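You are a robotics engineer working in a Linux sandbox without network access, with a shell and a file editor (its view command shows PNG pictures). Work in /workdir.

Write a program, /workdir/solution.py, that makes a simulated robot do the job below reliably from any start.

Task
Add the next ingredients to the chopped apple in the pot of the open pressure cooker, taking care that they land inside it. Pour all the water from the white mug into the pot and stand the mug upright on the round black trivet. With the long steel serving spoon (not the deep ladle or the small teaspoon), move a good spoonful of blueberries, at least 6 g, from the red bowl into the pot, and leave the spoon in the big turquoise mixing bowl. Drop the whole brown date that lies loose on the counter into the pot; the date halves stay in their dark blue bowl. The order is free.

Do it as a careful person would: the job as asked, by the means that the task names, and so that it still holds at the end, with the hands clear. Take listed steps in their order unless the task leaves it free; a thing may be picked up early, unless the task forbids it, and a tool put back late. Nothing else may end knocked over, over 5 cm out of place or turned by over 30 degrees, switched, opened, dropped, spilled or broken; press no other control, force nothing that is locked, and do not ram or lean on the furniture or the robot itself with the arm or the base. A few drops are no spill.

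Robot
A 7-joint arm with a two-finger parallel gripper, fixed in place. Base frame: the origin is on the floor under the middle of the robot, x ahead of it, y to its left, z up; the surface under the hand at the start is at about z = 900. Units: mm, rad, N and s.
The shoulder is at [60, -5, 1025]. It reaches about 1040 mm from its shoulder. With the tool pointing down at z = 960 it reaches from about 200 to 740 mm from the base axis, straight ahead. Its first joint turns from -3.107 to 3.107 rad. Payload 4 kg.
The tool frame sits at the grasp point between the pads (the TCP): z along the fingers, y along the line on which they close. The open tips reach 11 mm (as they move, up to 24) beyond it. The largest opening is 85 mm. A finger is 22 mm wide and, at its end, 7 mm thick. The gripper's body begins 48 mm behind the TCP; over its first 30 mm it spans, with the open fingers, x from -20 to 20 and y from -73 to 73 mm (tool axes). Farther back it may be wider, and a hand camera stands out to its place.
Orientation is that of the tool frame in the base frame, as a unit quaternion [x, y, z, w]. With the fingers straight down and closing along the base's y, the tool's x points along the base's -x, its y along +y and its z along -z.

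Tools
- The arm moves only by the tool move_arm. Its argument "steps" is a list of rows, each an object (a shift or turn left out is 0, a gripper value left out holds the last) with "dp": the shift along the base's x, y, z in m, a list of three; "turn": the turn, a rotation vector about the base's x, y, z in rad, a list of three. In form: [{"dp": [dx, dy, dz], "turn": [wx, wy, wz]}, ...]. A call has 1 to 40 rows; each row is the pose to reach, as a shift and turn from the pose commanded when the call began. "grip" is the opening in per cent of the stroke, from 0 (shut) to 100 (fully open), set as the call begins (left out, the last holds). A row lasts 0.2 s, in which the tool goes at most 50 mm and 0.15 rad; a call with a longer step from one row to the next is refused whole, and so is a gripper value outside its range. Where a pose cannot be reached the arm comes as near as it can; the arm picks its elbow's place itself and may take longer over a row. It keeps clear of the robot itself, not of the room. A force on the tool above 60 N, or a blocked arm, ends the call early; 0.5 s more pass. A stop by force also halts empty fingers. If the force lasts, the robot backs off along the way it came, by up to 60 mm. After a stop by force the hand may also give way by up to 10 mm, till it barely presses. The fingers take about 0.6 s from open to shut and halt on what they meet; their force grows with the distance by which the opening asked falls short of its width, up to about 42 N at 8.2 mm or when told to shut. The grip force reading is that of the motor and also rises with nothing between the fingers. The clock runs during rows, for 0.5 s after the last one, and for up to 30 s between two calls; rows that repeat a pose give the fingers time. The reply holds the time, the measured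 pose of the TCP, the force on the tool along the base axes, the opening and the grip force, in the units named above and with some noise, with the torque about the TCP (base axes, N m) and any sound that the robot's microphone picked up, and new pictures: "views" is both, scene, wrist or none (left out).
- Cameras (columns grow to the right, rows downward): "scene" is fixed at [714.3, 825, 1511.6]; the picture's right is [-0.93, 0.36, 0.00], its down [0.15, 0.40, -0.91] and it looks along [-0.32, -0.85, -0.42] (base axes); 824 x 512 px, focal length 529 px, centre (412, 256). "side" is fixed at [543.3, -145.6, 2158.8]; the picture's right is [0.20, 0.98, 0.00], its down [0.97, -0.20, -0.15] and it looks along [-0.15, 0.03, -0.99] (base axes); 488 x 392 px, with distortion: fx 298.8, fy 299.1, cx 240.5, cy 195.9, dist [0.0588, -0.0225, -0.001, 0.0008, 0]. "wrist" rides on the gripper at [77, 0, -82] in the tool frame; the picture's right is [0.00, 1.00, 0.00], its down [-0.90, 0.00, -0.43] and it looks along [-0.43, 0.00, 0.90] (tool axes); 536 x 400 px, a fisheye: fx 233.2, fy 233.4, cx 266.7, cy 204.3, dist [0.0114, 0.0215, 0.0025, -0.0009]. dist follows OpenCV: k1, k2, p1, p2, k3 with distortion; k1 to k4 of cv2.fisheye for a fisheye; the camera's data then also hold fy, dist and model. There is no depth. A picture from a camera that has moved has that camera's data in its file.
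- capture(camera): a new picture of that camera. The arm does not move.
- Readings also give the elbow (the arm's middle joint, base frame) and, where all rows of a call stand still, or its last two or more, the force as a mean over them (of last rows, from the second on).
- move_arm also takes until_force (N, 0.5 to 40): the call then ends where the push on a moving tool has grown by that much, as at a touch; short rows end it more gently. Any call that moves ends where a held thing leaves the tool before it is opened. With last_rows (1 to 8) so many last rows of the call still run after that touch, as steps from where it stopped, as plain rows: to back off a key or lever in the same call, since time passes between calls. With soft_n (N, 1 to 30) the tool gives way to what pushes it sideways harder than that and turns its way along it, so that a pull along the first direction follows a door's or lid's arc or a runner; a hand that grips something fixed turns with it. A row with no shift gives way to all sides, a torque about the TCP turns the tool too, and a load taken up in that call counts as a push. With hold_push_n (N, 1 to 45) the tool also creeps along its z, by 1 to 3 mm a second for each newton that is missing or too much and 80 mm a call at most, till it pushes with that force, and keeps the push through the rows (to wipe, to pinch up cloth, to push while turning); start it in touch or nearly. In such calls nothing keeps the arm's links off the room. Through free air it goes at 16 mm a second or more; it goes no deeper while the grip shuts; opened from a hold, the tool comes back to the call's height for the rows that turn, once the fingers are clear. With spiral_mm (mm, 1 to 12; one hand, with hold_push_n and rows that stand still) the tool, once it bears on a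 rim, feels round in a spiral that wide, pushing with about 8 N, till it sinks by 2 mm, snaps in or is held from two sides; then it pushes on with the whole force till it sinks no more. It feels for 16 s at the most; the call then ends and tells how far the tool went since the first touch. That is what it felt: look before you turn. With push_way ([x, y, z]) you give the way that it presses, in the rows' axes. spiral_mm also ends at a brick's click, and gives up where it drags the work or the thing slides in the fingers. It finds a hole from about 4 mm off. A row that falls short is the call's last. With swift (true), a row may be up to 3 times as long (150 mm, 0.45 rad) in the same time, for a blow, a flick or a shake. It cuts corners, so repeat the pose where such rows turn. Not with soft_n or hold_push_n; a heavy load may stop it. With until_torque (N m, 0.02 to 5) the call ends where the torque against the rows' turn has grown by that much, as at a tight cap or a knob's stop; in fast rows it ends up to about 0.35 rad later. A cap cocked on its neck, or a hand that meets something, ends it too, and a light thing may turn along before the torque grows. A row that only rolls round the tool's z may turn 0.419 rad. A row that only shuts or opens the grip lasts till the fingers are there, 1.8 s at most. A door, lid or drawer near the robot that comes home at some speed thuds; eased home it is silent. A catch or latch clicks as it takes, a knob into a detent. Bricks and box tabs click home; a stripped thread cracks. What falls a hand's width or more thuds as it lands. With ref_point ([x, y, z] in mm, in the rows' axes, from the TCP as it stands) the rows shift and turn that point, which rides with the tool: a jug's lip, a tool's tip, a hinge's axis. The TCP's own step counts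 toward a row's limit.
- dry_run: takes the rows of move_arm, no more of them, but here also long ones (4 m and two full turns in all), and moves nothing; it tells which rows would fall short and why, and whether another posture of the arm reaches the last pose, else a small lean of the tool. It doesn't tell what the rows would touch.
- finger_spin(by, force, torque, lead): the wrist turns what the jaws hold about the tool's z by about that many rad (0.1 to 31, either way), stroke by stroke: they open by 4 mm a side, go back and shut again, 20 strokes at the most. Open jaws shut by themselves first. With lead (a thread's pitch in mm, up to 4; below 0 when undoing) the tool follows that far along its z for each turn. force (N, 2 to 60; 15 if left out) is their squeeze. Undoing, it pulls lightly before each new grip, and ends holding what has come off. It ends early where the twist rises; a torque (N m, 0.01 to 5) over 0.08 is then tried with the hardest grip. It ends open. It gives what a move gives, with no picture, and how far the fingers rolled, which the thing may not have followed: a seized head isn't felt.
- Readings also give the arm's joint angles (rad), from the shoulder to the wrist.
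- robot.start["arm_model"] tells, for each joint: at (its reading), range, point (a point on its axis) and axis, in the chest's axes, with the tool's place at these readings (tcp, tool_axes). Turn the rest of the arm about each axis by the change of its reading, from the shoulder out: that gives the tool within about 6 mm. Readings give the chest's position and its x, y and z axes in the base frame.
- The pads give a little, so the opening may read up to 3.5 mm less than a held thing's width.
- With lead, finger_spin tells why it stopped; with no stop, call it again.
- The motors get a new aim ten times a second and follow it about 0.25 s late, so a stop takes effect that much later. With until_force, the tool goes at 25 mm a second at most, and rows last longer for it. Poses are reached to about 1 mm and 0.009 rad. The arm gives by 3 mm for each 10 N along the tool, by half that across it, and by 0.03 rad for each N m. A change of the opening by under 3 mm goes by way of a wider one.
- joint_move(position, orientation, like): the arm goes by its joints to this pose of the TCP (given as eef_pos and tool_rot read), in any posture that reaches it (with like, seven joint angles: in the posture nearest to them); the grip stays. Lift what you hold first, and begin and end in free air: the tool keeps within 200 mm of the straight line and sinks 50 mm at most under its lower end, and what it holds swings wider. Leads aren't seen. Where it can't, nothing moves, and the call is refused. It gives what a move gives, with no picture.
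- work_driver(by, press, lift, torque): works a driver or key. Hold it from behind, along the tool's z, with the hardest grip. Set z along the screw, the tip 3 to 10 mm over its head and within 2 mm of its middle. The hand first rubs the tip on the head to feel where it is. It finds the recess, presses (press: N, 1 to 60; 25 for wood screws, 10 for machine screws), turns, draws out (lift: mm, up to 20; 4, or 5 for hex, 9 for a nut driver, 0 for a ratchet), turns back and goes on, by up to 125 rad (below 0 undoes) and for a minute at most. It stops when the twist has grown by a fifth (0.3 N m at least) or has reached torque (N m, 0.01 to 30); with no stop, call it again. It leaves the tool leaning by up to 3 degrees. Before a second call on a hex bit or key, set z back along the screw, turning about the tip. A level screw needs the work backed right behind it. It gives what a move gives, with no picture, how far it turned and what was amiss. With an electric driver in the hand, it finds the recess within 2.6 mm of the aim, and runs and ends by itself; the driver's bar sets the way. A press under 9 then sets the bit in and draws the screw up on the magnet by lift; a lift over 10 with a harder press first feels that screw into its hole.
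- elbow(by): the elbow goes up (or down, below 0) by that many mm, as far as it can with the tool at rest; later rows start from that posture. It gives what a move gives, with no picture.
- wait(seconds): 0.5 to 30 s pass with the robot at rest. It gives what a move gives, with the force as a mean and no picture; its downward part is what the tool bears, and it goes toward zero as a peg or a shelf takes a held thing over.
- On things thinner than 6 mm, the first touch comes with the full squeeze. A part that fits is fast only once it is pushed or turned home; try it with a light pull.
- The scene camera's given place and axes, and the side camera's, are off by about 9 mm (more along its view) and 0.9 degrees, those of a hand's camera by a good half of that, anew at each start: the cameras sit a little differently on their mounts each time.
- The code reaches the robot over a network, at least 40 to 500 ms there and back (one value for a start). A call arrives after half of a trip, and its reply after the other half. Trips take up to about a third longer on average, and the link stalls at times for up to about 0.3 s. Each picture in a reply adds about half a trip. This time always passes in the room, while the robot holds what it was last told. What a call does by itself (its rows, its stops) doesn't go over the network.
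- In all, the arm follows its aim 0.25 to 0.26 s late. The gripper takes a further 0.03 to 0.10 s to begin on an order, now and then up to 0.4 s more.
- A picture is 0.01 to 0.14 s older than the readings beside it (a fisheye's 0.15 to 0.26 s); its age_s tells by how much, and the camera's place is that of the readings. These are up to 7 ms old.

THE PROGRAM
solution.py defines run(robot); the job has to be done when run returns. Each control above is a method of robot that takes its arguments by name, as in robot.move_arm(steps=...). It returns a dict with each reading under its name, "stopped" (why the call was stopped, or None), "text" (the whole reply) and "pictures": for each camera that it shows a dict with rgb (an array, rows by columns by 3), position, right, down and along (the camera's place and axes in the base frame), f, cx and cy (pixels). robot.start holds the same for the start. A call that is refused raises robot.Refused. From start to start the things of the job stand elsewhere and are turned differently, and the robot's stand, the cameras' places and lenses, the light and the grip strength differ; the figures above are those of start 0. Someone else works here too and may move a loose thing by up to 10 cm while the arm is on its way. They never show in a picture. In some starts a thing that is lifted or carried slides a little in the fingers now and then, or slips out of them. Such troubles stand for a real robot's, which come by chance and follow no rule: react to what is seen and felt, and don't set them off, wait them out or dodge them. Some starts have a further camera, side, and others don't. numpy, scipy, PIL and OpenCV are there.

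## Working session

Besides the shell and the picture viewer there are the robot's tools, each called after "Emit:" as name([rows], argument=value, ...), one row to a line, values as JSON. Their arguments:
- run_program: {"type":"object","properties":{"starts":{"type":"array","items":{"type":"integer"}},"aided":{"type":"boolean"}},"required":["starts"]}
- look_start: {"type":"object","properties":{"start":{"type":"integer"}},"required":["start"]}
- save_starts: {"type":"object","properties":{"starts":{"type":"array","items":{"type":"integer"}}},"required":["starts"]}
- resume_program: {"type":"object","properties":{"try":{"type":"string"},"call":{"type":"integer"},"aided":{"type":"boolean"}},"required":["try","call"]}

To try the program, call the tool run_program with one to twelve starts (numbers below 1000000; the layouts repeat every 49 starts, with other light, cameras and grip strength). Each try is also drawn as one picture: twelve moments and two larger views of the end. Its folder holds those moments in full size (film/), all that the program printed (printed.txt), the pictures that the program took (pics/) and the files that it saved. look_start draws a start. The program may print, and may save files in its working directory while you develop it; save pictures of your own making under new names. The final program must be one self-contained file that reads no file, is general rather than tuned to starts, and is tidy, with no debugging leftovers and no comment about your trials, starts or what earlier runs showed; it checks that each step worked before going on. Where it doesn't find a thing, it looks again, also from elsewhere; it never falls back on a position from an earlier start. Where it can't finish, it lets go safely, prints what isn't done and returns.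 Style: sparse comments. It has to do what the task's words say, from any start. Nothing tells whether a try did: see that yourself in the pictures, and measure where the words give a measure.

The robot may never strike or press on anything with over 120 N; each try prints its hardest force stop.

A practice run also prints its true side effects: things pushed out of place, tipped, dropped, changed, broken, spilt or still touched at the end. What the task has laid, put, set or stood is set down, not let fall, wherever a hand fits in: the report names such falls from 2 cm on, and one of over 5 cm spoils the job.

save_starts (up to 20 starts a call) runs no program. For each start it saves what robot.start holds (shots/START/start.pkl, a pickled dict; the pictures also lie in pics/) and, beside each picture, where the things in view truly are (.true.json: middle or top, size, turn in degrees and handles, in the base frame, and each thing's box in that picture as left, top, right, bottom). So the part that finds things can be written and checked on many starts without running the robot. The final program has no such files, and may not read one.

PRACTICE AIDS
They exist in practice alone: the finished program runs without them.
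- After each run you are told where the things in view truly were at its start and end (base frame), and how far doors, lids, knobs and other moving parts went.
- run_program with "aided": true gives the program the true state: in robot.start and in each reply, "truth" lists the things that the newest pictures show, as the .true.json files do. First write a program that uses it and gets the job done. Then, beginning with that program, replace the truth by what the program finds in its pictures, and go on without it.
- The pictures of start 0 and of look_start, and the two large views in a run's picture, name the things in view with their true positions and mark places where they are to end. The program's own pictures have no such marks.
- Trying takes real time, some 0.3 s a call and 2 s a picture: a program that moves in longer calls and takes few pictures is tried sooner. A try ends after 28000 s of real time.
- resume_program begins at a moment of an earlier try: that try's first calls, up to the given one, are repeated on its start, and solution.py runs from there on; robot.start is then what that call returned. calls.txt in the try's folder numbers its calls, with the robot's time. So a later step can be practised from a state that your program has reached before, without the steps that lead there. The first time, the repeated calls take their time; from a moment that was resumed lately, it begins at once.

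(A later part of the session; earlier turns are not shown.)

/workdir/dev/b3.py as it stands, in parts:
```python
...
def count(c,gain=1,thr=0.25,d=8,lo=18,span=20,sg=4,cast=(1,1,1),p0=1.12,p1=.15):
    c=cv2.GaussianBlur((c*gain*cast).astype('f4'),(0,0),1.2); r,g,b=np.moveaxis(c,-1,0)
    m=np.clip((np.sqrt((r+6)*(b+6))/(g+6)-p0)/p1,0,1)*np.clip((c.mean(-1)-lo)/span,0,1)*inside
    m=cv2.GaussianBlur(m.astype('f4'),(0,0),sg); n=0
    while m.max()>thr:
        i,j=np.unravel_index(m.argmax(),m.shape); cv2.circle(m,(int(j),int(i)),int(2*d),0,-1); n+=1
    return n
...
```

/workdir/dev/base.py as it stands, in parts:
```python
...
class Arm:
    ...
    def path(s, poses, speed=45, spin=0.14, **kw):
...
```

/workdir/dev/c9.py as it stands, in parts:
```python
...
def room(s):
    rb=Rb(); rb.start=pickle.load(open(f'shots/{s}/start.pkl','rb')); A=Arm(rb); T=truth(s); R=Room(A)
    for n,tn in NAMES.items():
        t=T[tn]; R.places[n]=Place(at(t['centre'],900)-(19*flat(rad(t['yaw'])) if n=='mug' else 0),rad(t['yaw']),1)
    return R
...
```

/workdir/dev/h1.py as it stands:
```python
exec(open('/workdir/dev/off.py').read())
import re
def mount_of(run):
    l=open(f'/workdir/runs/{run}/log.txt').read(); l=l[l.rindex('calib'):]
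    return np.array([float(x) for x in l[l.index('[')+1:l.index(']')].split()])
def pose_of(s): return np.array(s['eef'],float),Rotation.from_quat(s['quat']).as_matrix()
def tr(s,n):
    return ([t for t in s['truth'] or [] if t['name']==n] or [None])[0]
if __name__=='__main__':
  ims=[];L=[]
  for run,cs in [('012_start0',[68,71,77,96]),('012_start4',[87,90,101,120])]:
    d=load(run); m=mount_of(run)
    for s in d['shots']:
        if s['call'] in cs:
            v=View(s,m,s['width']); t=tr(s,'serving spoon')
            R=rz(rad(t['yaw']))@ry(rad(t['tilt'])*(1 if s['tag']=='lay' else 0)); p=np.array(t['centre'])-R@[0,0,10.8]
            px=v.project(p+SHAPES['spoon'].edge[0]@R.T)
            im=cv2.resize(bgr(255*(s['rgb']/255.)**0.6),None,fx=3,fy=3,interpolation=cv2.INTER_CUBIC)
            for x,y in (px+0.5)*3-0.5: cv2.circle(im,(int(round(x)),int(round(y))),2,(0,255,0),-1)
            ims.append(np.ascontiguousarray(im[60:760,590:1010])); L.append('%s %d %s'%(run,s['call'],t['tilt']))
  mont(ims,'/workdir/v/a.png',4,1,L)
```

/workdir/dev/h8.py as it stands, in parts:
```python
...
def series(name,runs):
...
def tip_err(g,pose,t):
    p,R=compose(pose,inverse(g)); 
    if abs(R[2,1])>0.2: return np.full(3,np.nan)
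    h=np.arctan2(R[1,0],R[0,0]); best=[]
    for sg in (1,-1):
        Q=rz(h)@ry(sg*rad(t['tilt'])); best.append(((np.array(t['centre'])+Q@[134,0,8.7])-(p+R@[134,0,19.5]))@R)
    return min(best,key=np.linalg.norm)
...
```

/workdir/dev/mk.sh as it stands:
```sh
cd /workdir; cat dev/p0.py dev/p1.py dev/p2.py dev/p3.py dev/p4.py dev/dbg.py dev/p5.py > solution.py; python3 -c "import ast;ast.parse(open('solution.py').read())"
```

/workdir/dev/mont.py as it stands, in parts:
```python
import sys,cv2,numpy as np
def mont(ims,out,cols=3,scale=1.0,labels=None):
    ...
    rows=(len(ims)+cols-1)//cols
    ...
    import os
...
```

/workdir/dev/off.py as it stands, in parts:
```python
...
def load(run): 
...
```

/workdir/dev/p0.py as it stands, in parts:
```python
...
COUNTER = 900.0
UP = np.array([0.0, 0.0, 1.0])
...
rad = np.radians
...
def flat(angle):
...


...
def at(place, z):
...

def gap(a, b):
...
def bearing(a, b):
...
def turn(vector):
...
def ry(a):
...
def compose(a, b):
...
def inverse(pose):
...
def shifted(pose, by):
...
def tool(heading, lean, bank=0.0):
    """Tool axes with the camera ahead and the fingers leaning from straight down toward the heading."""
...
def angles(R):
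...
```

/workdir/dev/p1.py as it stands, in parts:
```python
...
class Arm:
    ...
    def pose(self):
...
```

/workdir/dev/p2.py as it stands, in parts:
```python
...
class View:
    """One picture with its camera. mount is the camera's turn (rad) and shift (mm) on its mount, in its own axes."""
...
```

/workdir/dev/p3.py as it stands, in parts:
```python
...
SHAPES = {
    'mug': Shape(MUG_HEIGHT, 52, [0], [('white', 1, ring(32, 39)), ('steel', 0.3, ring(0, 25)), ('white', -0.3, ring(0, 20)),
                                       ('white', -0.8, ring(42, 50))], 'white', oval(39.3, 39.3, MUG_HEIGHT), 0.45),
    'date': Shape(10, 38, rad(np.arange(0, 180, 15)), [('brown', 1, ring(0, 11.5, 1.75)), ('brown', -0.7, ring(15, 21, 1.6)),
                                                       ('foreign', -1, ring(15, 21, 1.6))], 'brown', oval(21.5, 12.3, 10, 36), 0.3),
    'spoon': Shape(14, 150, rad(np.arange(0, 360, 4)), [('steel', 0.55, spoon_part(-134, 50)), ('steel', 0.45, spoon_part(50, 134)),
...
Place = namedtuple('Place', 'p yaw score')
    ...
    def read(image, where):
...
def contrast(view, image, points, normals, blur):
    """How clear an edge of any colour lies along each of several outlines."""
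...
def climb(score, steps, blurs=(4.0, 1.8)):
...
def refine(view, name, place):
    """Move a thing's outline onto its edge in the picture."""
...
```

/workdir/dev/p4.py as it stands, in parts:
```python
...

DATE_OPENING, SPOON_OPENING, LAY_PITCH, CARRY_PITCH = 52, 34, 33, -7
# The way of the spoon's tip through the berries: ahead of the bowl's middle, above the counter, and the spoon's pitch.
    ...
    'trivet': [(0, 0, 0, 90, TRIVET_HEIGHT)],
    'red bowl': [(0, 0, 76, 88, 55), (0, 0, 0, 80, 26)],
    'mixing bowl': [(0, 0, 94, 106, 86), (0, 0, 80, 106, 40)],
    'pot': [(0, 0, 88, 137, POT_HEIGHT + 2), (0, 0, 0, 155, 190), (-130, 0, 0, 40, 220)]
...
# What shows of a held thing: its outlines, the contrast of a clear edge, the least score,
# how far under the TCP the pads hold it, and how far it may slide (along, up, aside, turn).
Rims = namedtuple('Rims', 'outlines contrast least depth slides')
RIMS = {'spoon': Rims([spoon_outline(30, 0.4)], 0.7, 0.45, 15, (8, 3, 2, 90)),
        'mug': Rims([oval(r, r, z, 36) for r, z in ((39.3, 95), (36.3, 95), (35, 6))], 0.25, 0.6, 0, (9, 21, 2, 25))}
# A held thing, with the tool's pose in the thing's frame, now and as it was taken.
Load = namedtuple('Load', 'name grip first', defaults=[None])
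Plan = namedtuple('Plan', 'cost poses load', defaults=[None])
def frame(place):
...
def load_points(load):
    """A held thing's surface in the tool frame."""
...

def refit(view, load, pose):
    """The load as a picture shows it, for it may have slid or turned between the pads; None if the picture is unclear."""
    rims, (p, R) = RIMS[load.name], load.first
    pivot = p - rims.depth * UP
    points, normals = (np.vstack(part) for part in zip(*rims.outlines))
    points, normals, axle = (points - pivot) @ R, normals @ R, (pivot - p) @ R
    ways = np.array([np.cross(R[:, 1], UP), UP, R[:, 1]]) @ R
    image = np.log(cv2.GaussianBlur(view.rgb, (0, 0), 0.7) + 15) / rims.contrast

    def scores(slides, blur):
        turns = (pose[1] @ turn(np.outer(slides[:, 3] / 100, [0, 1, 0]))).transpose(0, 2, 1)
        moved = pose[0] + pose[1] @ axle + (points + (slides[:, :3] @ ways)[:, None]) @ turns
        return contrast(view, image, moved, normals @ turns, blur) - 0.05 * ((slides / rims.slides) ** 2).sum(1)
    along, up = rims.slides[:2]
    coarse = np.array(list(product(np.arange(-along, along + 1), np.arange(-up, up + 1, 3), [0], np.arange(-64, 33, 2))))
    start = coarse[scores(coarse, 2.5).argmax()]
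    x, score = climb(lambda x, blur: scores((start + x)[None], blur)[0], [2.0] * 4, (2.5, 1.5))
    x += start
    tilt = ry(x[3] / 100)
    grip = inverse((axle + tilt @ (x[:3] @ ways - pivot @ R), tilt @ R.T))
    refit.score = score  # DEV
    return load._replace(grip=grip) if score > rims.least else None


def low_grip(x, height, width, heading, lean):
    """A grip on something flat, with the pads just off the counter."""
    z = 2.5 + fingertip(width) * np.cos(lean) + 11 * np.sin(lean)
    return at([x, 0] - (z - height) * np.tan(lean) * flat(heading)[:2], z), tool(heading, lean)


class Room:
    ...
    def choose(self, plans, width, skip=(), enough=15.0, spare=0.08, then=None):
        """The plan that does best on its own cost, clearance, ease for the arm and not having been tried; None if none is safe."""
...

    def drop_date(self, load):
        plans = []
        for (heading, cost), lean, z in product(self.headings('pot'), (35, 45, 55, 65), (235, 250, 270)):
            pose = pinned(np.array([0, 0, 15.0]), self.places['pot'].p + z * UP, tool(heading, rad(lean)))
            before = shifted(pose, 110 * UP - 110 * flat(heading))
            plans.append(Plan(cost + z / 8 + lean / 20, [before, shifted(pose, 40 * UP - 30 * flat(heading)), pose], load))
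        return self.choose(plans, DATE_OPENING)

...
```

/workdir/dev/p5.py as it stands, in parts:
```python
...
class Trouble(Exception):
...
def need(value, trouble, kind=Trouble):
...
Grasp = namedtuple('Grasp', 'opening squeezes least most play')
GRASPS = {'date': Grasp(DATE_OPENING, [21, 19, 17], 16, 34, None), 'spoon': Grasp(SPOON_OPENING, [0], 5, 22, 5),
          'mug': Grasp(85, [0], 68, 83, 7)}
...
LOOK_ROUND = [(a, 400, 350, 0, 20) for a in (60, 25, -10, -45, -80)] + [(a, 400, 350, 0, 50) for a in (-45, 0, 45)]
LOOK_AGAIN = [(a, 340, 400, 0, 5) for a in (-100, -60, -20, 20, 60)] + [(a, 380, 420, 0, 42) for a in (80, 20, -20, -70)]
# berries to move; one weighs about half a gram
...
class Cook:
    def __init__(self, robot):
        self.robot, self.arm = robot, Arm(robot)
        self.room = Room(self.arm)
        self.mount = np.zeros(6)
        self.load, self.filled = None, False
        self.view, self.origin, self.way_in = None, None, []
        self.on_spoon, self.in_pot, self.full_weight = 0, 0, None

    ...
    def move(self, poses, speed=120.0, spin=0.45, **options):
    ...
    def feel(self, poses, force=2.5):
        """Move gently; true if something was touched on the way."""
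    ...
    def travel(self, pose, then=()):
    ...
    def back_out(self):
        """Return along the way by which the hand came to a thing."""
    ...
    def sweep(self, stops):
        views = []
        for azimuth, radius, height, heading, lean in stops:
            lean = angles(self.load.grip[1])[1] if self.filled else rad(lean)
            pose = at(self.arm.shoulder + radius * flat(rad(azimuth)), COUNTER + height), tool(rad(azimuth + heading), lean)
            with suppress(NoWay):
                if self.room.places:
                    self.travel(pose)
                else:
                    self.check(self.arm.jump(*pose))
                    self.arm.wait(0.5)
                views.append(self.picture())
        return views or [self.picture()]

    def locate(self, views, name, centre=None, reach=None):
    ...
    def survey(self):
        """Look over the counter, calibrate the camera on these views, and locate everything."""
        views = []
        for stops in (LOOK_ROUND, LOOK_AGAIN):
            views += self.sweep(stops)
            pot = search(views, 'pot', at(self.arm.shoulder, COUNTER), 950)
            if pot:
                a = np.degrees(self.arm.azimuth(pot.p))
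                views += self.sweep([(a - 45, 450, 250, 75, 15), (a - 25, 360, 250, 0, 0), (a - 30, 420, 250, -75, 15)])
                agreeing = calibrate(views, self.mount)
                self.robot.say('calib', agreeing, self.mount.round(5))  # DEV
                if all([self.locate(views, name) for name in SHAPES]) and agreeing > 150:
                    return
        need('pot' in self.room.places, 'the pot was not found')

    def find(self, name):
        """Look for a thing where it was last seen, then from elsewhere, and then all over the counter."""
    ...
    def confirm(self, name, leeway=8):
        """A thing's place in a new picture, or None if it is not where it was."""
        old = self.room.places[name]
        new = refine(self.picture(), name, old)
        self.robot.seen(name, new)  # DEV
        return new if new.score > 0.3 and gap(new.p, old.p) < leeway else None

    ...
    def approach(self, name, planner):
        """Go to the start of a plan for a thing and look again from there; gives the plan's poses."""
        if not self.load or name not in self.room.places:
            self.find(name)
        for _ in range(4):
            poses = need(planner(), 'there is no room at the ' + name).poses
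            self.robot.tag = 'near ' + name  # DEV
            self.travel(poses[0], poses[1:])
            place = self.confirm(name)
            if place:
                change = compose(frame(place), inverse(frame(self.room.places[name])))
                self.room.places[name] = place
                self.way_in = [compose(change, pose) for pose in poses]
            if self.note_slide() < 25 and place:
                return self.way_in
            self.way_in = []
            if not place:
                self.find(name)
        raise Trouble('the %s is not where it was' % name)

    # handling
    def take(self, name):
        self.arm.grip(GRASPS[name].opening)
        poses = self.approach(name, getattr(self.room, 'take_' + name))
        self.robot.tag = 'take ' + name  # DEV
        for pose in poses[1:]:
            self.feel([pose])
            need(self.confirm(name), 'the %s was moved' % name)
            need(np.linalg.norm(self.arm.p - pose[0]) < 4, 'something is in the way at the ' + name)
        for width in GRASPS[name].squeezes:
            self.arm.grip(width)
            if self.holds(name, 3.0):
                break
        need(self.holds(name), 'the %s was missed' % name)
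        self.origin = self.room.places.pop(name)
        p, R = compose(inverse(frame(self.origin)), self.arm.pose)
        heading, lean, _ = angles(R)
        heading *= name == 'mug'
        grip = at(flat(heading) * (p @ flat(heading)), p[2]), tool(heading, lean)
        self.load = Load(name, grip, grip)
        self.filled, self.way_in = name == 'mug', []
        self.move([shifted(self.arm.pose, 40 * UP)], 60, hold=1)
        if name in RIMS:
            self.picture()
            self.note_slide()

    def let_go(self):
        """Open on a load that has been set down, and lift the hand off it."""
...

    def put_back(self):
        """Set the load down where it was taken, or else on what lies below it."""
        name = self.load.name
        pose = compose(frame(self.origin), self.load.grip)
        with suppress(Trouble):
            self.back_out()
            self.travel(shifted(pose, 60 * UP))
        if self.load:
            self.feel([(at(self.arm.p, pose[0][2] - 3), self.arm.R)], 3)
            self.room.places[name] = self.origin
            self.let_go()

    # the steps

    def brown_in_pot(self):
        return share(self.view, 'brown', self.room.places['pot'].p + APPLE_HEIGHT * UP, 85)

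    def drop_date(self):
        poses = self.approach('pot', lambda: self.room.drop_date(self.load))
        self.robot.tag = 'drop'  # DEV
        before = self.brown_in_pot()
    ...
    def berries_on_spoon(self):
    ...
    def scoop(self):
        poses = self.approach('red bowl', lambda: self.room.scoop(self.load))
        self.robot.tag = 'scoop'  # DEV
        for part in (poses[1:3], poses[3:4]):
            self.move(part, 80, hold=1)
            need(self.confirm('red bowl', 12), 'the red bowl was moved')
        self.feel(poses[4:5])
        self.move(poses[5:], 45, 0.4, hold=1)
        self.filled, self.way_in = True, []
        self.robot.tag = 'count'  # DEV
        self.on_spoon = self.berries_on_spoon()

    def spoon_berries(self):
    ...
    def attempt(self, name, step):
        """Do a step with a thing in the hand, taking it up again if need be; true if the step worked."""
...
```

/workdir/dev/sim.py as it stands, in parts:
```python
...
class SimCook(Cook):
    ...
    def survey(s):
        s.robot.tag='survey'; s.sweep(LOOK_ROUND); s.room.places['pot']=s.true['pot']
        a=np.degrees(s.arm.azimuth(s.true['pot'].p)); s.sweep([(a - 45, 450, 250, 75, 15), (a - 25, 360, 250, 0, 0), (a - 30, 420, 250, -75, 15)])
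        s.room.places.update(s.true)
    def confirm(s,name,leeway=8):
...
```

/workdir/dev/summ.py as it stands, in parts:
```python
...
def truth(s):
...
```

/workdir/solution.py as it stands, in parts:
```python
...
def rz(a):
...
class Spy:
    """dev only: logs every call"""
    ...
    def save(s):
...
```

View /workdir/v/a.png

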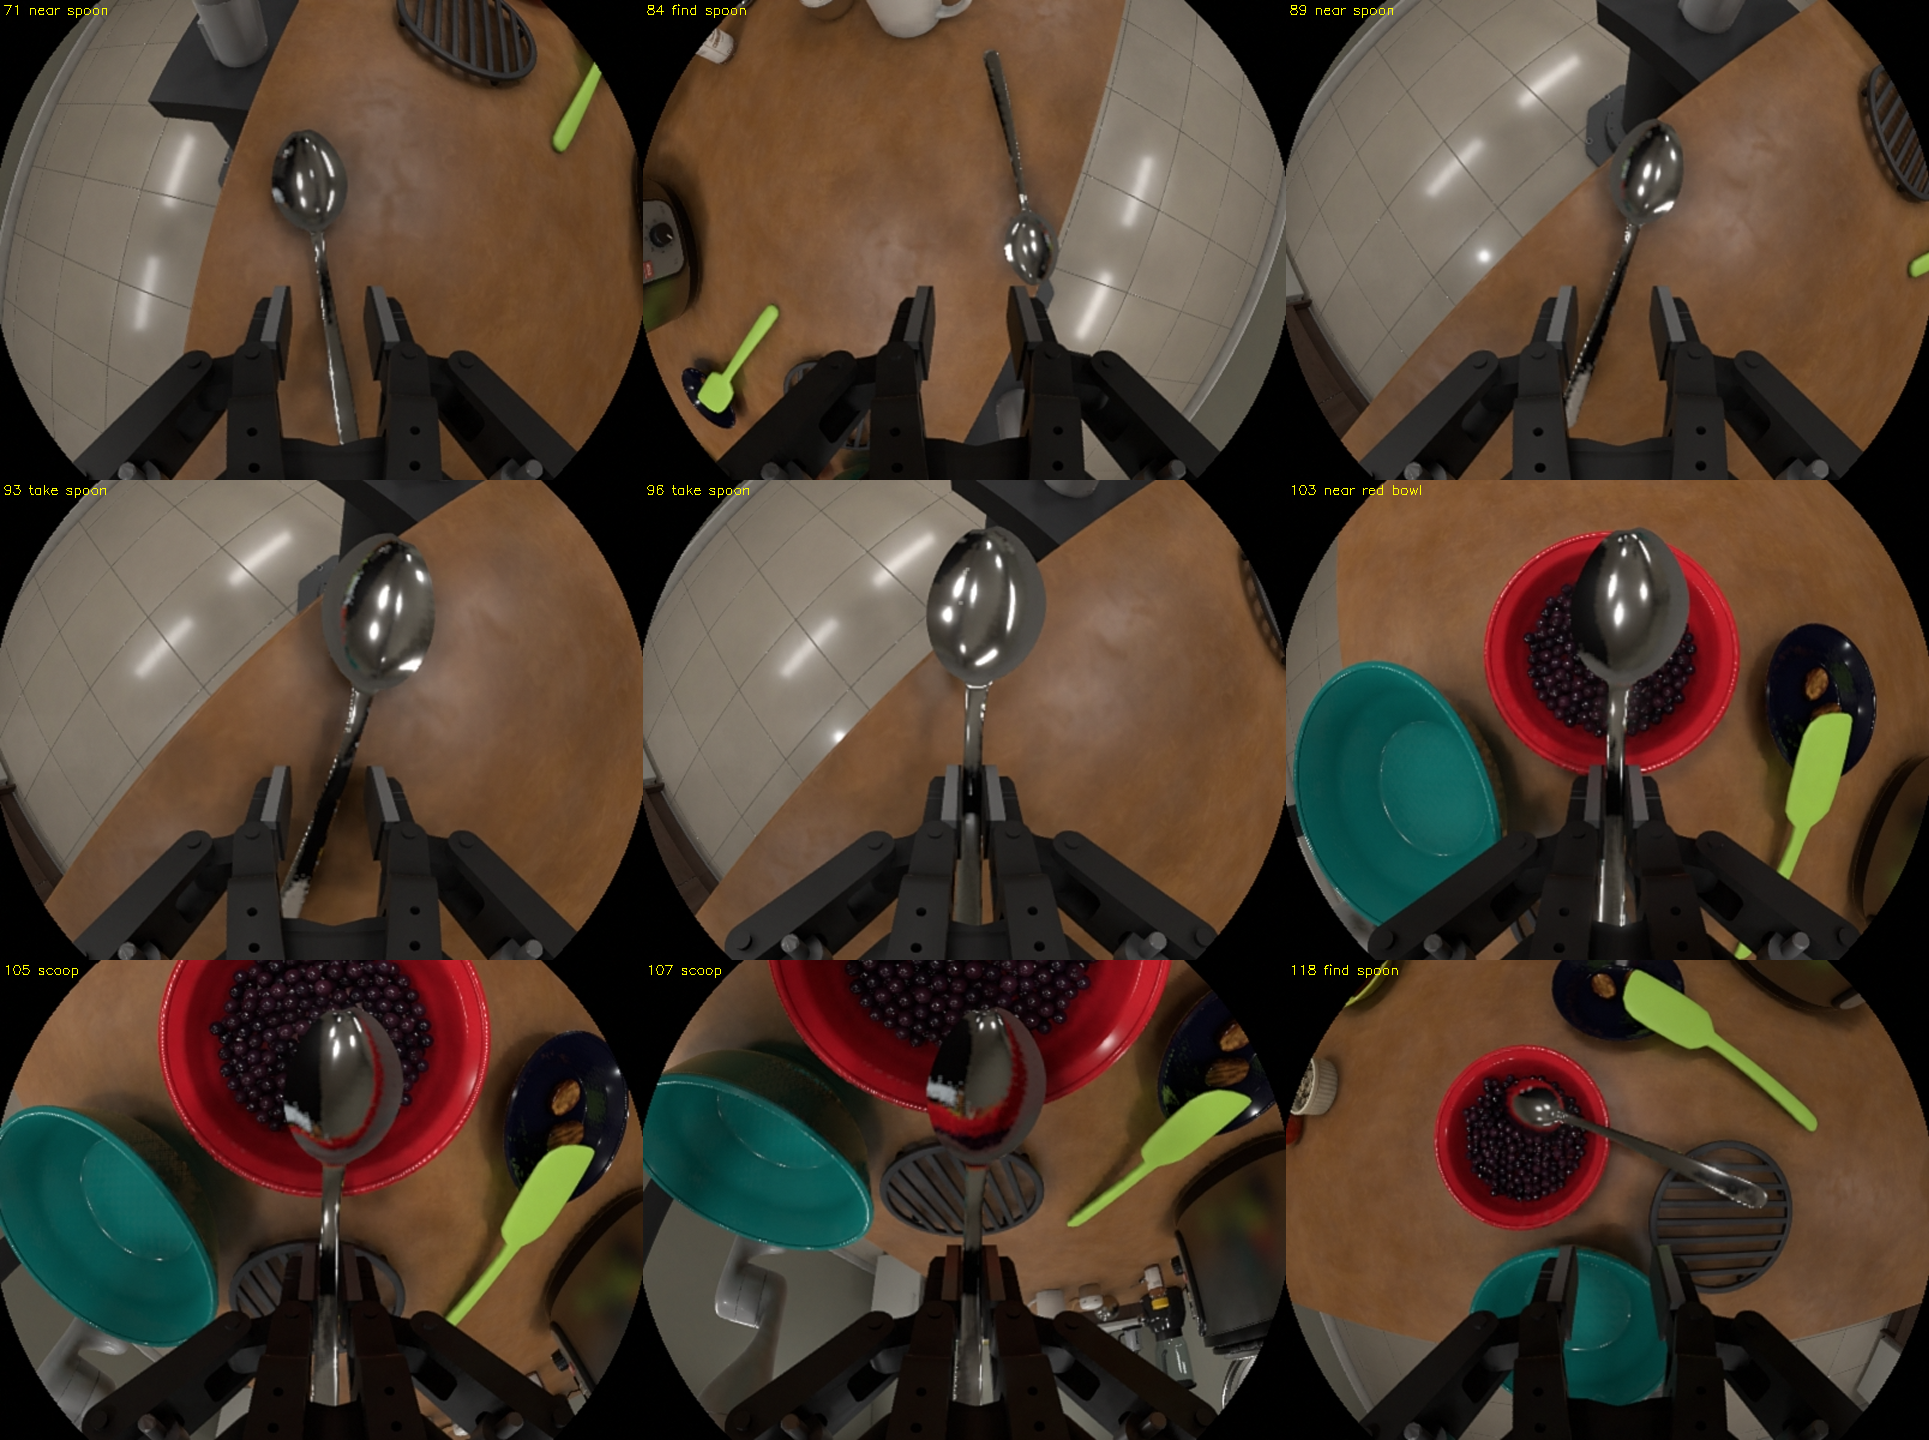

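```bash
cd /workdir
n=$(grep -n "TROUBLE" runs/019_start6/log.txt | cut -d: -f1); sed -n $((n-5)),$((n+9))p runs/019_start6/log.txt | sed -E 's/ F\[[^]]*\] M\[[^]]*\]//; s/, /,/g; s/ q\[[^]]*\]//' | cut -c1-200; grep -H "HELD.* spoon score" runs/01[79]*/log.txt | sed -E 's/runs.//; s/.log.txt:HELD//; s/ spoon score//; s/slide //; s/\|.*dtilt/ dt/' | awk '{k=$1; $1=""; a[k]=a[k]";"$0} END{for(k in a) print k,a[k]}' | sed 's/near //g; s/mixing bowl/mix/g; s/red bowl/red/g; s/take spoon/take/g' | cut -c1-260
```

```text
SEEN take spoon spoon [  48.  -402.6  900. ] yaw 225 score 0.79 err [-1.   0.4] dyaw 0
  #72 move t147 p[50.5,-398.7,928.2] h-135 l35 b0 w33.9 f0.0 
SEEN take spoon spoon [  48.1 -402.4  900. ] yaw 225 score 0.77 err [-0.9  0.6] dyaw 0
  #74 move t148 p[50.8,-399.2,928.3] h-135 l35 b0 w10.5 f24.3 
  #75 move t150 p[51.2,-400.7,968.6] h-135 l35 b0 w0.0 f18.8 
TROUBLE the spoon slipped out
  #77 move t152 p[51.2,-400.6,968.4] h-135 l35 b0 w33.9 f0.1 
  #78 move t154 p[51.3,-399.2,1035.7] h-135 l35 b0 w33.9 f0.0 
  #79 join t156 p[57.1,-380.9,1069.8] h-121 l25 b0 w33.9 f0.0 
  #80 join t159 p[62.6,-362.0,1103.7] h-106 l15 b0 w33.9 f0.0 
  #81 move t160 p[62.8,-361.9,1103.4] h-106 l15 b0 w33.9 f0.0 
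SEEN find spoon spoon [  54.1 -395.7  900. ] yaw 226 score 0.86 err [-0.9  0.3] dyaw -0
  #83 join t164 p[60.2,-377.6,1069.4] h-120 l25 b-0 w33.9 f0.0 
  #84 join t167 p[57.2,-393.5,1035.4] h-135 l35 b-0 w33.9 f0.1 
  #85 move t168 p[55.4,-393.0,1008.9] h-134 l35 b0 w33.9 f0.0 
017_start1 ; take 0.70 1.0 dt 1; red 0.72 0.9 dt 1; count 0.83 4.6 dt 0; pot 0.76 19.2 dt 2; tip 0.73 9.6 dt 0; mix 0.80 1.7 dt 1; lay 0.65 1.6 dt 1; lay 0.71 3.0 dt -0
019_start2 ; take 0.43 0.0 dt 1; red 0.71 4.6 dt -1; count 0.81 5.6 dt 1; pot 0.71 0.8 dt 1; tip 0.69 2.1 dt 0; mix 0.71 3.8 dt 1; lay 0.70 4.0 dt 1; lay 0.66 3.2 dt 1
017_start2 ; take 0.57 1.8 dt 0; red 0.78 1.6 dt 1; count 0.65 4.1 dt 2; pot 0.76 3.0 dt 2; tip 0.70 5.7 dt -0; mix 0.75 1.4 dt 1; lay 0.68 1.0 dt 1; lay 0.61 0.3 dt -0
017_start10 ; take 0.54 0.9 dt 1; red 0.82 9.5 dt 1; count 0.86 6.6 dt -0; pot 0.70 34.0 dt -1; pot 0.77 4.9 dt -1; tip 0.74 3.6 dt 0; mix 0.76 4.2 dt 0; lay 0.68 4.3 dt 1; lay 0.69 3.5 dt -0
019_start22 ; take 0.62 2.2 dt 1; red 0.83 8.4 dt 0; count 0.70 5.7 dt 2; pot 0.65 6.2 dt 0; tip 0.69 1.8 dt -0; mix 0.78 8.5 dt 1; lay 0.75 0.5 dt 0; lay 0.66 0.5 dt -0
017_start11 ; take 0.55 1.6 dt 2; red 0.79 1.9 dt 1; count 0.86 4.2 dt 0; pot 0.81 3.6 dt 1; tip 0.62 3.4 dt 1; mix 0.77 5.7 dt 1; lay 0.71 0.8 dt 1; lay 0.67 2.2 dt 0
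017_start5 ; take 0.59 1.1 dt 1; red 0.81 11.9 dt -0; count 0.80 2.9 dt 0; pot 0.71 7.3 dt 1; tip 0.65 1.7 dt -0; mix 0.70 5.5 dt -0; lay 0.65 1.3 dt -0; lay 0.67 1.9 dt 0
017_start13 ; take 0.55 3.1 dt -0; red 0.56 9.8 dt -3; count 0.64 7.2 dt 6; pot 0.59 12.7 dt 11; tip 0.73 26.2 dt 0; mix 0.65 4.6 dt 2; lay 0.65 1.1 dt 0; lay 0.57 1.3 dt 1
019_start6 ; take 0.47 22.4 dt -6; red 0.89 23.1 dt -0; count 0.88 8.2 dt -0; pot 0.69 0.7 dt -0; tip 0.77 11.7 dt 1; mix 0.77 17.0 dt -0; lay 0.72 0.7 dt 1; lay 0.65 1.1 dt -1
019_start16 ; take 0.65 1.1 dt 2; red 0.83 0.9 dt 1; count 0.80 5.9 dt -0; pot 0.82 1.8 dt 1; tip 0.72 1.1 dt 0; mix 0.69 2.6 dt 2; lay 0.69 1.5 dt 0; lay 0.69 1.4 dt 0
019_start27 ; take 0.31 0.0 dt 18; red 0.45 0.0 dt 18
019_start37 ; take 0.51 1.0 dt 1; red 0.78 2.7 dt 0; count 0.75 6.5 dt 0; pot 0.75 3.6 dt 1; tip 0.64 1.6 dt 1; mix 0.75 0.8 dt 1; lay 0.74 1.5 dt -0; lay 0.63 1.5 dt -0
```

```bash
cd /workdir; cat dev/h11.py; cp dev/p4.py dev/old/p4_019.py; cp dev/p5.py dev/old/p5_019.py; python3 - <<'E'
def sub(f,a,b):
    s=open(f).read(); assert s.count(a)==1,(f,a,s.count(a)); open(f,'w').write(s.replace(a,b))
s=open('dev/p4.py').read()
a=s.index('def refit('); b=s.index('def low_grip(')
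s=s[:a]+'''def refit(view, load, pose):
    """The load as a picture shows it, for it may have slid or turned between the pads; None if the picture is unclear."""
    rims, (p, R) = RIMS[load.name], load.first
    pivot = p - rims.depth * UP
    points, normals = (np.vstack(part) for part in zip(*rims.outlines))
    points, normals, axle = (points - pivot) @ R, normals @ R, (pivot - p) @ R
    ways = np.array([np.cross(R[:, 1], UP), UP, R[:, 1]]) @ R
    handle = ry(-HANDLE_SLOPE)[:, 0] @ R
    image = np.log(cv2.GaussianBlur(view.rgb, (0, 0), 0.7) + 15) / rims.contrast

    def tilts(slides):
        return turn(np.outer(slides[:, 3] / 100, [0, 1, 0])) @ turn(np.outer(slides[:, 4] / 30, handle))

    def scores(slides, blur):
        turns = (pose[1] @ tilts(slides)).transpose(0, 2, 1)
        moved = pose[0] + pose[1] @ axle + (points + (slides[:, :3] @ ways)[:, None]) @ turns
        return contrast(view, image, moved, normals @ turns, blur) - 0.05 * ((slides / rims.slides) ** 2).sum(1)
    along, up, _, _, roll = (np.arange(-(n // step), n // step + 1) * step for n, step in zip(rims.slides, (1, 3, 1, 1, 4)))
    coarse = np.array(list(product(along, up, [0], np.arange(-64, 33, 2), roll)))
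    start = coarse[scores(coarse, 2.5).argmax()]
    x, score = climb(lambda x, blur: scores((start + x)[None], blur)[0], [2.0] * 5, (2.5, 1.5))
    x += start
    tilt = tilts(x[None])[0]
    grip = inverse((axle + tilt @ (x[:3] @ ways - pivot @ R), tilt @ R.T))
    refit.score = score; refit.x = x  # DEV
    return load._replace(grip=grip) if score > rims.least else None


'''+s[b:]
open('dev/p4.py','w').write(s)
sub('dev/p4.py','(along, up, aside, turn).','(along, up, aside, pitch, roll).')
sub('dev/p4.py','(8, 3, 2, 90)','(8, 3, 1.5, 90, 14)')
sub('dev/p4.py','(9, 21, 2, 25)','(9, 21, 2, 25, 0.5)')
sub('dev/p4.py','DATE_OPENING, SPOON_OPENING, LAY_PITCH, CARRY_PITCH = 52, 34, 33, -7','DATE_OPENING, SPOON_OPENING, LAY_PITCH, CARRY_PITCH, HANDLE_SLOPE = 52, 34, 33, -7, 0.15')
E
```

```text
exec(open('/workdir/dev/h8.py').read().split("\nif __name__")[0])
runs=[r.split('/')[-1] for r in sorted(glob.glob('/workdir/runs/01[4-9]*')+glob.glob('/workdir/runs/02*'))] if len(sys.argv)<2 else sys.argv[1:]
o=[];c=[]
for run,s,v,t,g in series('spoon',runs):
    if s['tag']=='scoop' and t['tilt']>20: continue
    L=refit(v,Load('spoon',g,g),pose_of(s)); o.append(np.linalg.norm(tip_err(L.grip,pose_of(s),t)) if L else -1)
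    if s['tag'].startswith('count') or s['tag'] in('tip','near pot') or (s['tag']=='scoop' and t['tilt']<16): c.append(count_berries(v,compose(pose_of(s),inverse(L.grip))))
print(np.nanpercentile(o,[0,50,90,97,100]),c)
for run,s,v,t,g in series('mug',runs):
    L=refit(v,Load('mug',g,g),pose_of(s)); e=None
    if L: p,R=compose(pose_of(s),inverse(L.grip)); e=(np.array(t['centre'])-p-R@[19,0,47.5]).round(0),round(t['tilt']-np.degrees(np.arccos(R[2,2])))
    print(run,s['call'],s['tag'],'%.2f'%refit.score,e)
```

```bash
cd /workdir; sed -n 1,30p dev/h8.py | cut -c1-220; cat > dev/h12.py <<'E'
exec(open('/workdir/dev/h8.py').read().split("\nif __name__")[0])
runs=[r.split('/')[-1] for r in sorted(glob.glob('/workdir/runs/01[4-9]*')+glob.glob('/workdir/runs/02*'))] if len(sys.argv)<2 else sys.argv[1:]
o={};t0=time.time();n=0
for run,s,v,t,g in series('spoon',runs):
    if s['tag']=='scoop' and t['tilt']>20: continue
    L=refit(v,Load('spoon',g,g),pose_of(s)); n+=1
    e=np.linalg.norm(tip_err(L.grip,pose_of(s),t)) if L else -1
    if run=='019_start27': print(s['call'],s['tag'],refit.score,refit.x,np.degrees(refit.x[4]/30)); continue
    o.setdefault(s['tag'],[]).append((abs(np.degrees(refit.x[4]/30)),e,refit.score))
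for k,a in o.items(): a=np.array(a); print(k,len(a),'roll',np.percentile(a[:,0],[50,90,100]),'tip',np.nanpercentile(a[:,1],[0,50,90,100]),'score',a[:,2].min().round(2))
print((time.time()-t0)/n)
E
python3 dev/h12.py
```

```text
exec(open('/workdir/dev/h1.py').read().split("if __name__")[0])
def series(name,runs):
    out=[]
    for run in [r for r in runs if os.path.exists(f'/workdir/runs/{r}/data.pkl')]:
        d=load(run); first=None
        for s in d['shots']:
            if s.get('load')==name:
                if first is None or s['tag'].startswith('take'): first=s['grip']
                t=tr(s,{'spoon':'serving spoon'}.get(name,name))
                if t: out.append((run,s,View(s,s['mount'] if 'mount' in s else mount_of(run),s['width']),t,first))
    return out
def fit(view,name,grip,pose,pivot,slides,outl,sat,w=0.05):
    p,R=grip
    points, normals = (np.vstack(part) for part in zip(*outl))
    axis=(pivot-p)@R
    points, normals = (points - pivot) @ R, normals @ R
    ways = np.array([np.cross(R[:, 1], UP), UP, R[:, 1]]) @ R
    image = np.log(cv2.GaussianBlur(view.rgb, (0, 0), 0.7) + 15) / sat
    def scores(x, blur):
        turns = (pose[1] @ turn(np.outer(x[:, 3] / 100, [0, 1, 0]))).transpose(0, 2, 1)
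        moved = pose[0] + pose[1]@axis + (points + (x[:, :3] @ ways)[:, None]) @ turns
        return contrast(view, image, moved, normals @ turns, blur) - w * ((x / slides) ** 2).sum(1)
    along, up = slides[:2]
    coarse = np.array(list(product(np.arange(-along, along + 1,2), np.arange(-up, up + 1, 3), [0], np.arange(-70, 71, 2))))
    start = coarse[scores(coarse, 2.5).argmax()]
    x, score = climb(lambda x, blur: scores((start + x)[None], blur)[0], [2.0] * 4, (2.5, 1.5)); x+=start
    tilt = ry(x[3] / 100)
    return inverse((axis+tilt @ (x[:3] @ ways - pivot @ R), tilt @ R.T)), score, x
def tip_err(g,pose,t):
    p,R=compose(pose,inverse(g)); 
96 take spoon 0.572703412586217 [  0.65  -1.45   1.04   0.13 -10.83] -20.680164023959026
103 near red bowl 0.649370117190071 [  1.74  -1.36   1.3   -0.55 -11.32] -21.62420784652916
take spoon 16 roll [ 1.94 14.25 14.8 ] tip [ 1.5   2.49  7.2  16.37] score 0.46
near red bowl 57 roll [1.32 3.54 7.78] tip [ 0.6   2.98  6.26 10.53] score 0.66
scoop 2 roll [1.12 1.62 1.74] tip [1.73 2.47 3.07 3.22] score 0.73
near pot 14 roll [1.89 5.32 7.86] tip [1.09 2.47 5.32 6.97] score 0.68
tip 13 roll [2.35 4.42 6.12] tip [ 0.68  1.68  2.6  13.87] score 0.51
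near mixing bowl 14 roll [1.67 2.75 2.83] tip [0.9  2.71 4.03 8.61] score 0.64
lay 26 roll [1.01 2.45 3.15] tip [0.65 1.3  2.28 2.72] score 0.53
count 7 3 roll [1.44 6.2  7.39] tip [ 0.74  2.46  8.97 10.6 ] score 0.74
count 4 3 roll [0.22 0.32 0.35] tip [1.32 2.74 4.21 4.58] score 0.82
count 2 3 roll [1.09 1.34 1.4 ] tip [1.39 2.42 5.02 5.67] score 0.75
count 0 5 roll [0.77 1.2  1.43] tip [0.28 1.06 3.2  3.84] score 0.73
find red bowl 23 roll [1.29 2.79 7.48] tip [ 1.27  2.54  5.73 14.95] score 0.7
count -2 2 roll [1.34 2.11 2.31] tip [2.45 4.22 5.63 5.99] score 0.71
count 11 roll [1.05 2.62 4.51] tip [0.72 2.12 5.53 5.73] score 0.65
0.25045014042215247
```

```bash
cd /workdir; cat > dev/sc.py <<'E'
import re,glob,sys,numpy as np
A={}
for f in sorted(glob.glob('/workdir/runs/01[4-9]*/log.txt')+glob.glob('/workdir/runs/0[2-9]*/log.txt')):
    for l in open(f):
        m=re.match(r'SEEN (near|take|scoop|lay) (.*?) \[.*score (-?[\d.]+) err \[\s*(-?[\d.]+)\s+(-?[\d.]+)\s*\]',l)
        if m: A.setdefault((m[1],m[2],np.hypot(float(m[4]),float(m[5]))<8),[]).append(float(m[3]))
for k,v in sorted(A.items()): print(k,len(v),sorted(v)[:4] if k[2] else sorted(v)[::-1][:6])
E
python3 dev/sc.py; python3 - <<'E'
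import sys; sys.path.insert(0,'/workdir/dev')
from summ import truth
print({truth(s)['serving spoon']['tilt'] for s in range(39)},{truth(s)['date']['tilt'] for s in range(39)})
E
```

```text
('lay', 'mixing bowl', np.True_) 26 [0.75, 0.75, 0.78, 0.78]
('near', 'date date', np.True_) 17 [0.55, 0.55, 0.64, 0.64]
('near', 'mixing bowl mixing bowl', np.True_) 14 [0.65, 0.67, 0.69, 0.73]
('near', 'mug mug', np.True_) 15 [0.31, 0.34, 0.38, 0.41]
('near', 'pot pot', np.True_) 46 [0.41, 0.46, 0.49, 0.5]
('near', 'red bowl red bowl', np.True_) 57 [0.52, 0.55, 0.68, 0.73]
('near', 'spoon spoon', np.True_) 22 [0.42, 0.45, 0.55, 0.55]
('near', 'trivet trivet', np.True_) 14 [0.76, 0.79, 0.85, 0.87]
('scoop', 'red bowl', np.True_) 63 [0.43, 0.43, 0.43, 0.44]
('take', 'date date', np.True_) 34 [0.32, 0.38, 0.41, 0.41]
('take', 'mug mug', np.True_) 30 [0.31, 0.36, 0.39, 0.4]
('take', 'spoon spoon', np.False_) 2 [0.03, 0.0]
('take', 'spoon spoon', np.True_) 40 [0.31, 0.36, 0.36, 0.37]
{0} {0}
```

```bash
cd /workdir; cat > dev/sc2.py <<'E'
exec(open('/workdir/dev/off.py').read())
rng=np.random.default_rng(0); A={}
for run in [r.split('/')[-1] for r in sorted(glob.glob('/workdir/runs/01[79]*')+glob.glob('/workdir/runs/02*'))]:
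    d=load(run)
    for s in d['shots']:
        n={'scoop':'red bowl','lay':'mixing bowl'}.get(s['tag'],s['tag'][5:] if s['tag'][:4] in('near','take') else None)
        if not n or n not in s.get('places',{}): continue
        held=[load_points(Load(s['load'],s['grip']))] if 'load' in s else []
        v=View(s,s['mount'],s['width'],held); pl=Place(*s['places'][n]); g=refine(v,n,pl)
        if g.score<0.1: continue
        a=A.setdefault(n,([],[])); a[0].append(g.score)
        for k in range(8):
            old=g._replace(p=g.p+rng.uniform(22,100)*flat(rng.uniform(0,7)),yaw=g.yaw+rng.uniform(-.2,.2)); new=refine(v,n,old)
            a[1].append(new.score if gap(new.p,old.p)<12 else 0)
for n,(t,f) in A.items(): print(n,len(t),'true',np.sort(t)[:4],'false',np.percentile(f,[90,97,99,100]))
E
python3 dev/sc2.py
```

```text
date 36 true [0.32 0.38 0.41 0.41] false [0.08 0.11 0.13 0.16]
pot 37 true [0.41 0.46 0.49 0.5 ] false [0.08 0.11 0.12 0.13]
spoon 45 true [0.16 0.31 0.36 0.36] false [0.1  0.2  0.29 0.43]
red bowl 37 true [0.43 0.43 0.44 0.49] false [0.07 0.1  0.11 0.14]
mixing bowl 44 true [0.65 0.67 0.69 0.73] false [0.07 0.09 0.11 0.12]
mug 39 true [0.31 0.31 0.34 0.36] false [0.05 0.09 0.14 0.25]
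trivet 12 true [0.76 0.85 0.87 0.87] false [0.14 0.2  0.24 0.25]
```

```bash
cd /workdir; python3 - <<'E'
def sub(f,a,b):
    s=open(f).read(); assert s.count(a)==1,(f,a,s.count(a)); open(f,'w').write(s.replace(a,b))
sub('dev/p4.py','0.7, 0.45, 15,','0.7, 0.55, 15,')
sub('dev/p4.py','''    x += start
''','''    x += start
    x[4] *= abs(x[4]) > 6
''')
sub('dev/p4.py','''    def drop_date(self, load):''','''    def set_down(self, load, home, origin):
        places = [(abs(a) / 12, home._replace(yaw=home.yaw + rad(a))) for a in (0, -12, 12, -24, 24)] + [(25, origin)]
        plans = [Plan(cost, [shifted(compose(frame(place), load.first), z * UP) for z in (80, 40, -3)], load) for cost, place in places]
        return self.choose(plans, round(self.arm.width), spare=0)

    def drop_date(self, load):''')
sub('dev/p5.py','new.score > 0.3 and','new.score > 0.22 and')
sub('dev/p5.py','[0], 5, 22, 5)','[0], 1, 22, 5)')
sub('dev/p5.py','for a in (80, 20, -20, -70)]','for a in (55, 15, -25, -70)]')
sub('dev/p5.py','''            with suppress(NoWay):
                if self.room.places:''','''            with suppress(NoWay, self.robot.Refused):
                if self.room.places:''')
sub('dev/p5.py','''        self.view, self.origin, self.way_in = None, None, []
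''','''        self.view, self.origin, self.homes, self.way_in = None, None, {}, []
''')
sub('dev/p5.py','''        self.origin = self.room.places.pop(name)
''','''        self.origin = self.room.places.pop(name)
        self.homes.setdefault(name, self.origin)
''')
sub('dev/p5.py','''                if all([self.locate(views, name) for name in SHAPES]) and agreeing > 150:
                    return
        need('pot' in self.room.places, 'the pot was not found')
''','''                if all([self.locate(views, name) for name in SHAPES]) and agreeing > 150:
                    break
        need('pot' in self.room.places, 'the pot was not found')
        self.homes = dict(self.room.places)
''')
s=open('dev/p5.py').read()
a=s.index('    def put_back('); b=s.index('    # the steps')
s=s[:a]+'''    def put_back(self):
        """Set the load down where it first stood or where it was taken, or else on what lies below it."""
        with suppress(Trouble, self.robot.Refused):
            self.back_out()
            poses = need(self.room.set_down(self.load, self.homes[self.load.name], self.origin), 'there is no room').poses
            self.travel(poses[0], poses[1:])
        if self.load:
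            self.feel([(at(self.arm.p, COUNTER + self.load.first[0][2] - 3), self.arm.R)], 3)
            p, R = compose(self.arm.pose, inverse(self.load.first))
            self.room.places[self.load.name] = Place(at(p, COUNTER), bearing([0, 0], R[:, 0]), 0)
            self.let_go()

'''+s[b:]
open('dev/p5.py','w').write(s)
sub('dev/p5.py','''        self.robot.tag = 'scoop'  # DEV
''','''        self.robot.tag = 'scoop'  # DEV
        if not self.filled and (abs(angles(self.load.grip[1])[2]) > 0.05 or self.arm.width < 5):
            self.put_back()
            raise Trouble('the spoon sat askew between the pads')
''')
sub('dev/p5.py','''        self.filled, self.way_in = True, []
        self.robot.tag = 'count'  # DEV
        self.on_spoon = self.berries_on_spoon()
''','''        self.way_in = []
        self.robot.tag = 'count'  # DEV
        self.on_spoon = self.berries_on_spoon()
        self.filled = self.on_spoon > 0
''')
E
sed -i 's/^        s.room.places.update(s.true)$/        s.room.places.update(s.true); s.homes=dict(s.true)/' dev/sim.py; python3 dev/h12.py 019_start27 019_start6 017_start13; python3 - <<'E'
exec(open('/workdir/dev/off.py').read())
for r in (-18,12):
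    g=tool(0,rad(25)); Q=turn(rad(r)*ry(-.15)[:,0]).T@g; print(np.degrees(angles(Q)))
E
```

```text
96 take spoon 0.572703412586217 [  0.65  -1.45   1.04   0.13 -10.83] -20.680164023959026
103 near red bowl 0.649370117190071 [  1.74  -1.36   1.3   -0.55 -11.32] -21.62420784652916
take spoon 2 roll [0. 0. 0.] tip [-1.    3.13  6.43  7.26] score 0.46
near red bowl 2 roll [0. 0. 0.] tip [1.17 1.97 2.62 2.78] score 0.66
count 2 roll [0. 0. 0.] tip [0.99 2.   2.81 3.01] score 0.79
near pot 2 roll [0. 0. 0.] tip [5.21 6.17 6.93 7.12] score 0.68
tip 2 roll [0. 0. 0.] tip [1.05 1.72 2.27 2.4 ] score 0.72
near mixing bowl 2 roll [0. 0. 0.] tip [1.18 4.88 7.85 8.59] score 0.64
lay 4 roll [0. 0. 0.] tip [-1.    1.33  2.31  2.69] score 0.53
0.3653382725185818
[ 2.78 25.44 17.79]
[ -1.82  25.19 -11.86]
```

```bash
cd /workdir; python3 - <<'E'
def sub(f,a,b):
    s=open(f).read(); assert s.count(a)==1,(f,a,s.count(a)); open(f,'w').write(s.replace(a,b))
s=open('dev/p4.py').read()
a=s.index('    def set_down('); b=s.index('    def drop_date(')
s=s[:a]+'''    def set_down(self, load, origin):
        """A little farther in from the counter's edge than where the thing was taken, so that it lies flat."""
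        plans, inward = [], bearing(origin.p, self.places['pot'].p)
        for shift, aside, yaw in product((35, 0), (0, -40, 40), (0, -12, 12)):
            pose = compose((origin.p + shift * flat(inward + rad(aside)), rz(origin.yaw + rad(yaw))), load.first)
            plans.append(Plan(35 - shift + (abs(aside) + abs(yaw)) / 20, [shifted(pose, z * UP) for z in (80, 40, 0)], load))
        return self.choose(plans, round(self.arm.width), spare=0)

'''+s[b:]
open('dev/p4.py','w').write(s)
sub('dev/p5.py','self.view, self.origin, self.homes, self.way_in = None, None, {}, []','self.view, self.origin, self.way_in = None, None, []')
sub('dev/p5.py','''        self.homes.setdefault(name, self.origin)
''','')
sub('dev/p5.py','''                    break
        need('pot' in self.room.places, 'the pot was not found')
        self.homes = dict(self.room.places)
''','''                    return
        need('pot' in self.room.places, 'the pot was not found')
''')
sub('dev/p5.py','self.homes[self.load.name], self.origin)','self.origin)')
sub('dev/p5.py','where it first stood or where it was taken, or else','near where it was taken, or else')
E
sh dev/mk.sh; cat >> solution.py <<'E'


def run(robot):
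    robot = Spy(robot)
    cook = Cook(robot)
    try:
        cook.arm.move([shifted(cook.arm.pose, 100 * UP)])
        cook.survey()
        print(cook.attempt('spoon', cook.spoon_berries), cook.attempt('spoon', cook.lay_spoon))
    finally: robot.save()
E
sed -n 74,80p runs/019_start27/calls.txt | cut -c1-120
```

```text
74 157.5 s capture
75 158.4 s move_arm
76 160.2 s move_arm
77 161.1 s move_arm
78 163.0 s move_arm
79 166.4 s joint_move
80 170.2 s joint_move
```

Emit:
resume_program(try="019_start27", call=77, aided=true)

```text
start 27: the program ran to its end; ended at 606 s after 213 calls; force stops 0; side effects: none; picture: runs/020_start27/film.png
truly, at the start (base frame, mm): mug middle [422.0, -568.0, 947.0], turned 180.0 degrees; inner pot middle [782.0, -150.0, 1056.0], turned -57.0 degrees; trivet middle [390.0, -30.0, 909.0], turned -90.0 degrees; serving spoon middle [300.0, -364.0, 911.0], turned 113.0 degrees; blueberry bowl middle [480.0, 190.0, 928.0], turned -90.0 degrees; mixing bowl middle [280.0, 140.0, 943.0], turned -90.0 degrees; date middle [225.0, -33.0, 910.0], turned -41.0 degrees; pressure key middle [659.0, -186.0, 1053.0], slid to -0.0 (shut 0.0, open 2.0); steam key middle [659.0, -186.0, 1032.0], slid to -0.0 (shut 0.0, open 2.0); stop key middle [659.0, -186.0, 1004.0], slid to -0.0 (shut 0.0, open 2.0); spatula middle [567.0, -35.0, 927.0], turned 64.0 degrees; apple piece middle [715.0, -126.0, 1047.0], turned -58.0 degrees; apple piece middle [717.0, -178.0, 1040.0], turned 76.0 degrees; apple piece middle [722.0, -144.0, 1025.0], turned -108.0 degrees; apple piece middle [735.0, -176.0, 1057.0], turned 129.0 degrees; minutes dial middle [669.0, -225.0, 976.0], turned to 0.0 degrees (shut 0.0, open 270.0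)
truly, at the end (base frame, mm): mug middle [422.0, -568.0, 947.0], turned 180.0 degrees; inner pot middle [782.0, -150.0, 1056.0], turned -57.0 degrees; trivet middle [390.0, -30.0, 909.0], turned -90.0 degrees; serving spoon middle [229.0, 185.0, 970.0], turned -40.0 degrees; blueberry bowl middle [480.0, 190.0, 928.0], turned -90.0 degrees; mixing bowl middle [280.0, 140.0, 943.0], turned -90.0 degrees; date middle [819.0, -144.0, 1055.0], turned 75.0 degrees; spatula middle [567.0, -35.0, 927.0], turned 64.0 degrees
truly, parts that move: pressure key slides from 0 (shut) to 2 (open) mm: -0 at the start, -0 to -0 on the way, -0 at the end; steam key slides from 0 (shut) to 2 (open) mm: -0 at the start, -0 to -0 on the way, -0 at the end; stop key slides from 0 (shut) to 2 (open) mm: -0 at the start, -0 to -0 on the way, -0 at the end; minutes dial turns from 0 (shut) to 270 (open) degrees: 0 at the start, 0 to 0 on the way, 0 at the end; dial turns from 0 (shut) to 355 (open) degrees: 0 at the start, 0 to 0 on the way, 0 at the end; simmer key slides from 0 (shut) to 2 (open) mm: -0 at the start, -0 to -0 on the way, -0 at the end; warm key slides from 0 (shut) to 2 (open) mm: -0 at the start, -0 to -0 on the way, -0 at the end; start key slides from 0 (shut) to 2 (open) mm: -0 at the start, -0 to -0 on the way, -0 at the end
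Trouble: the spoon sat askew between the pads
Trouble: the spoon sat askew between the pads
True True
```

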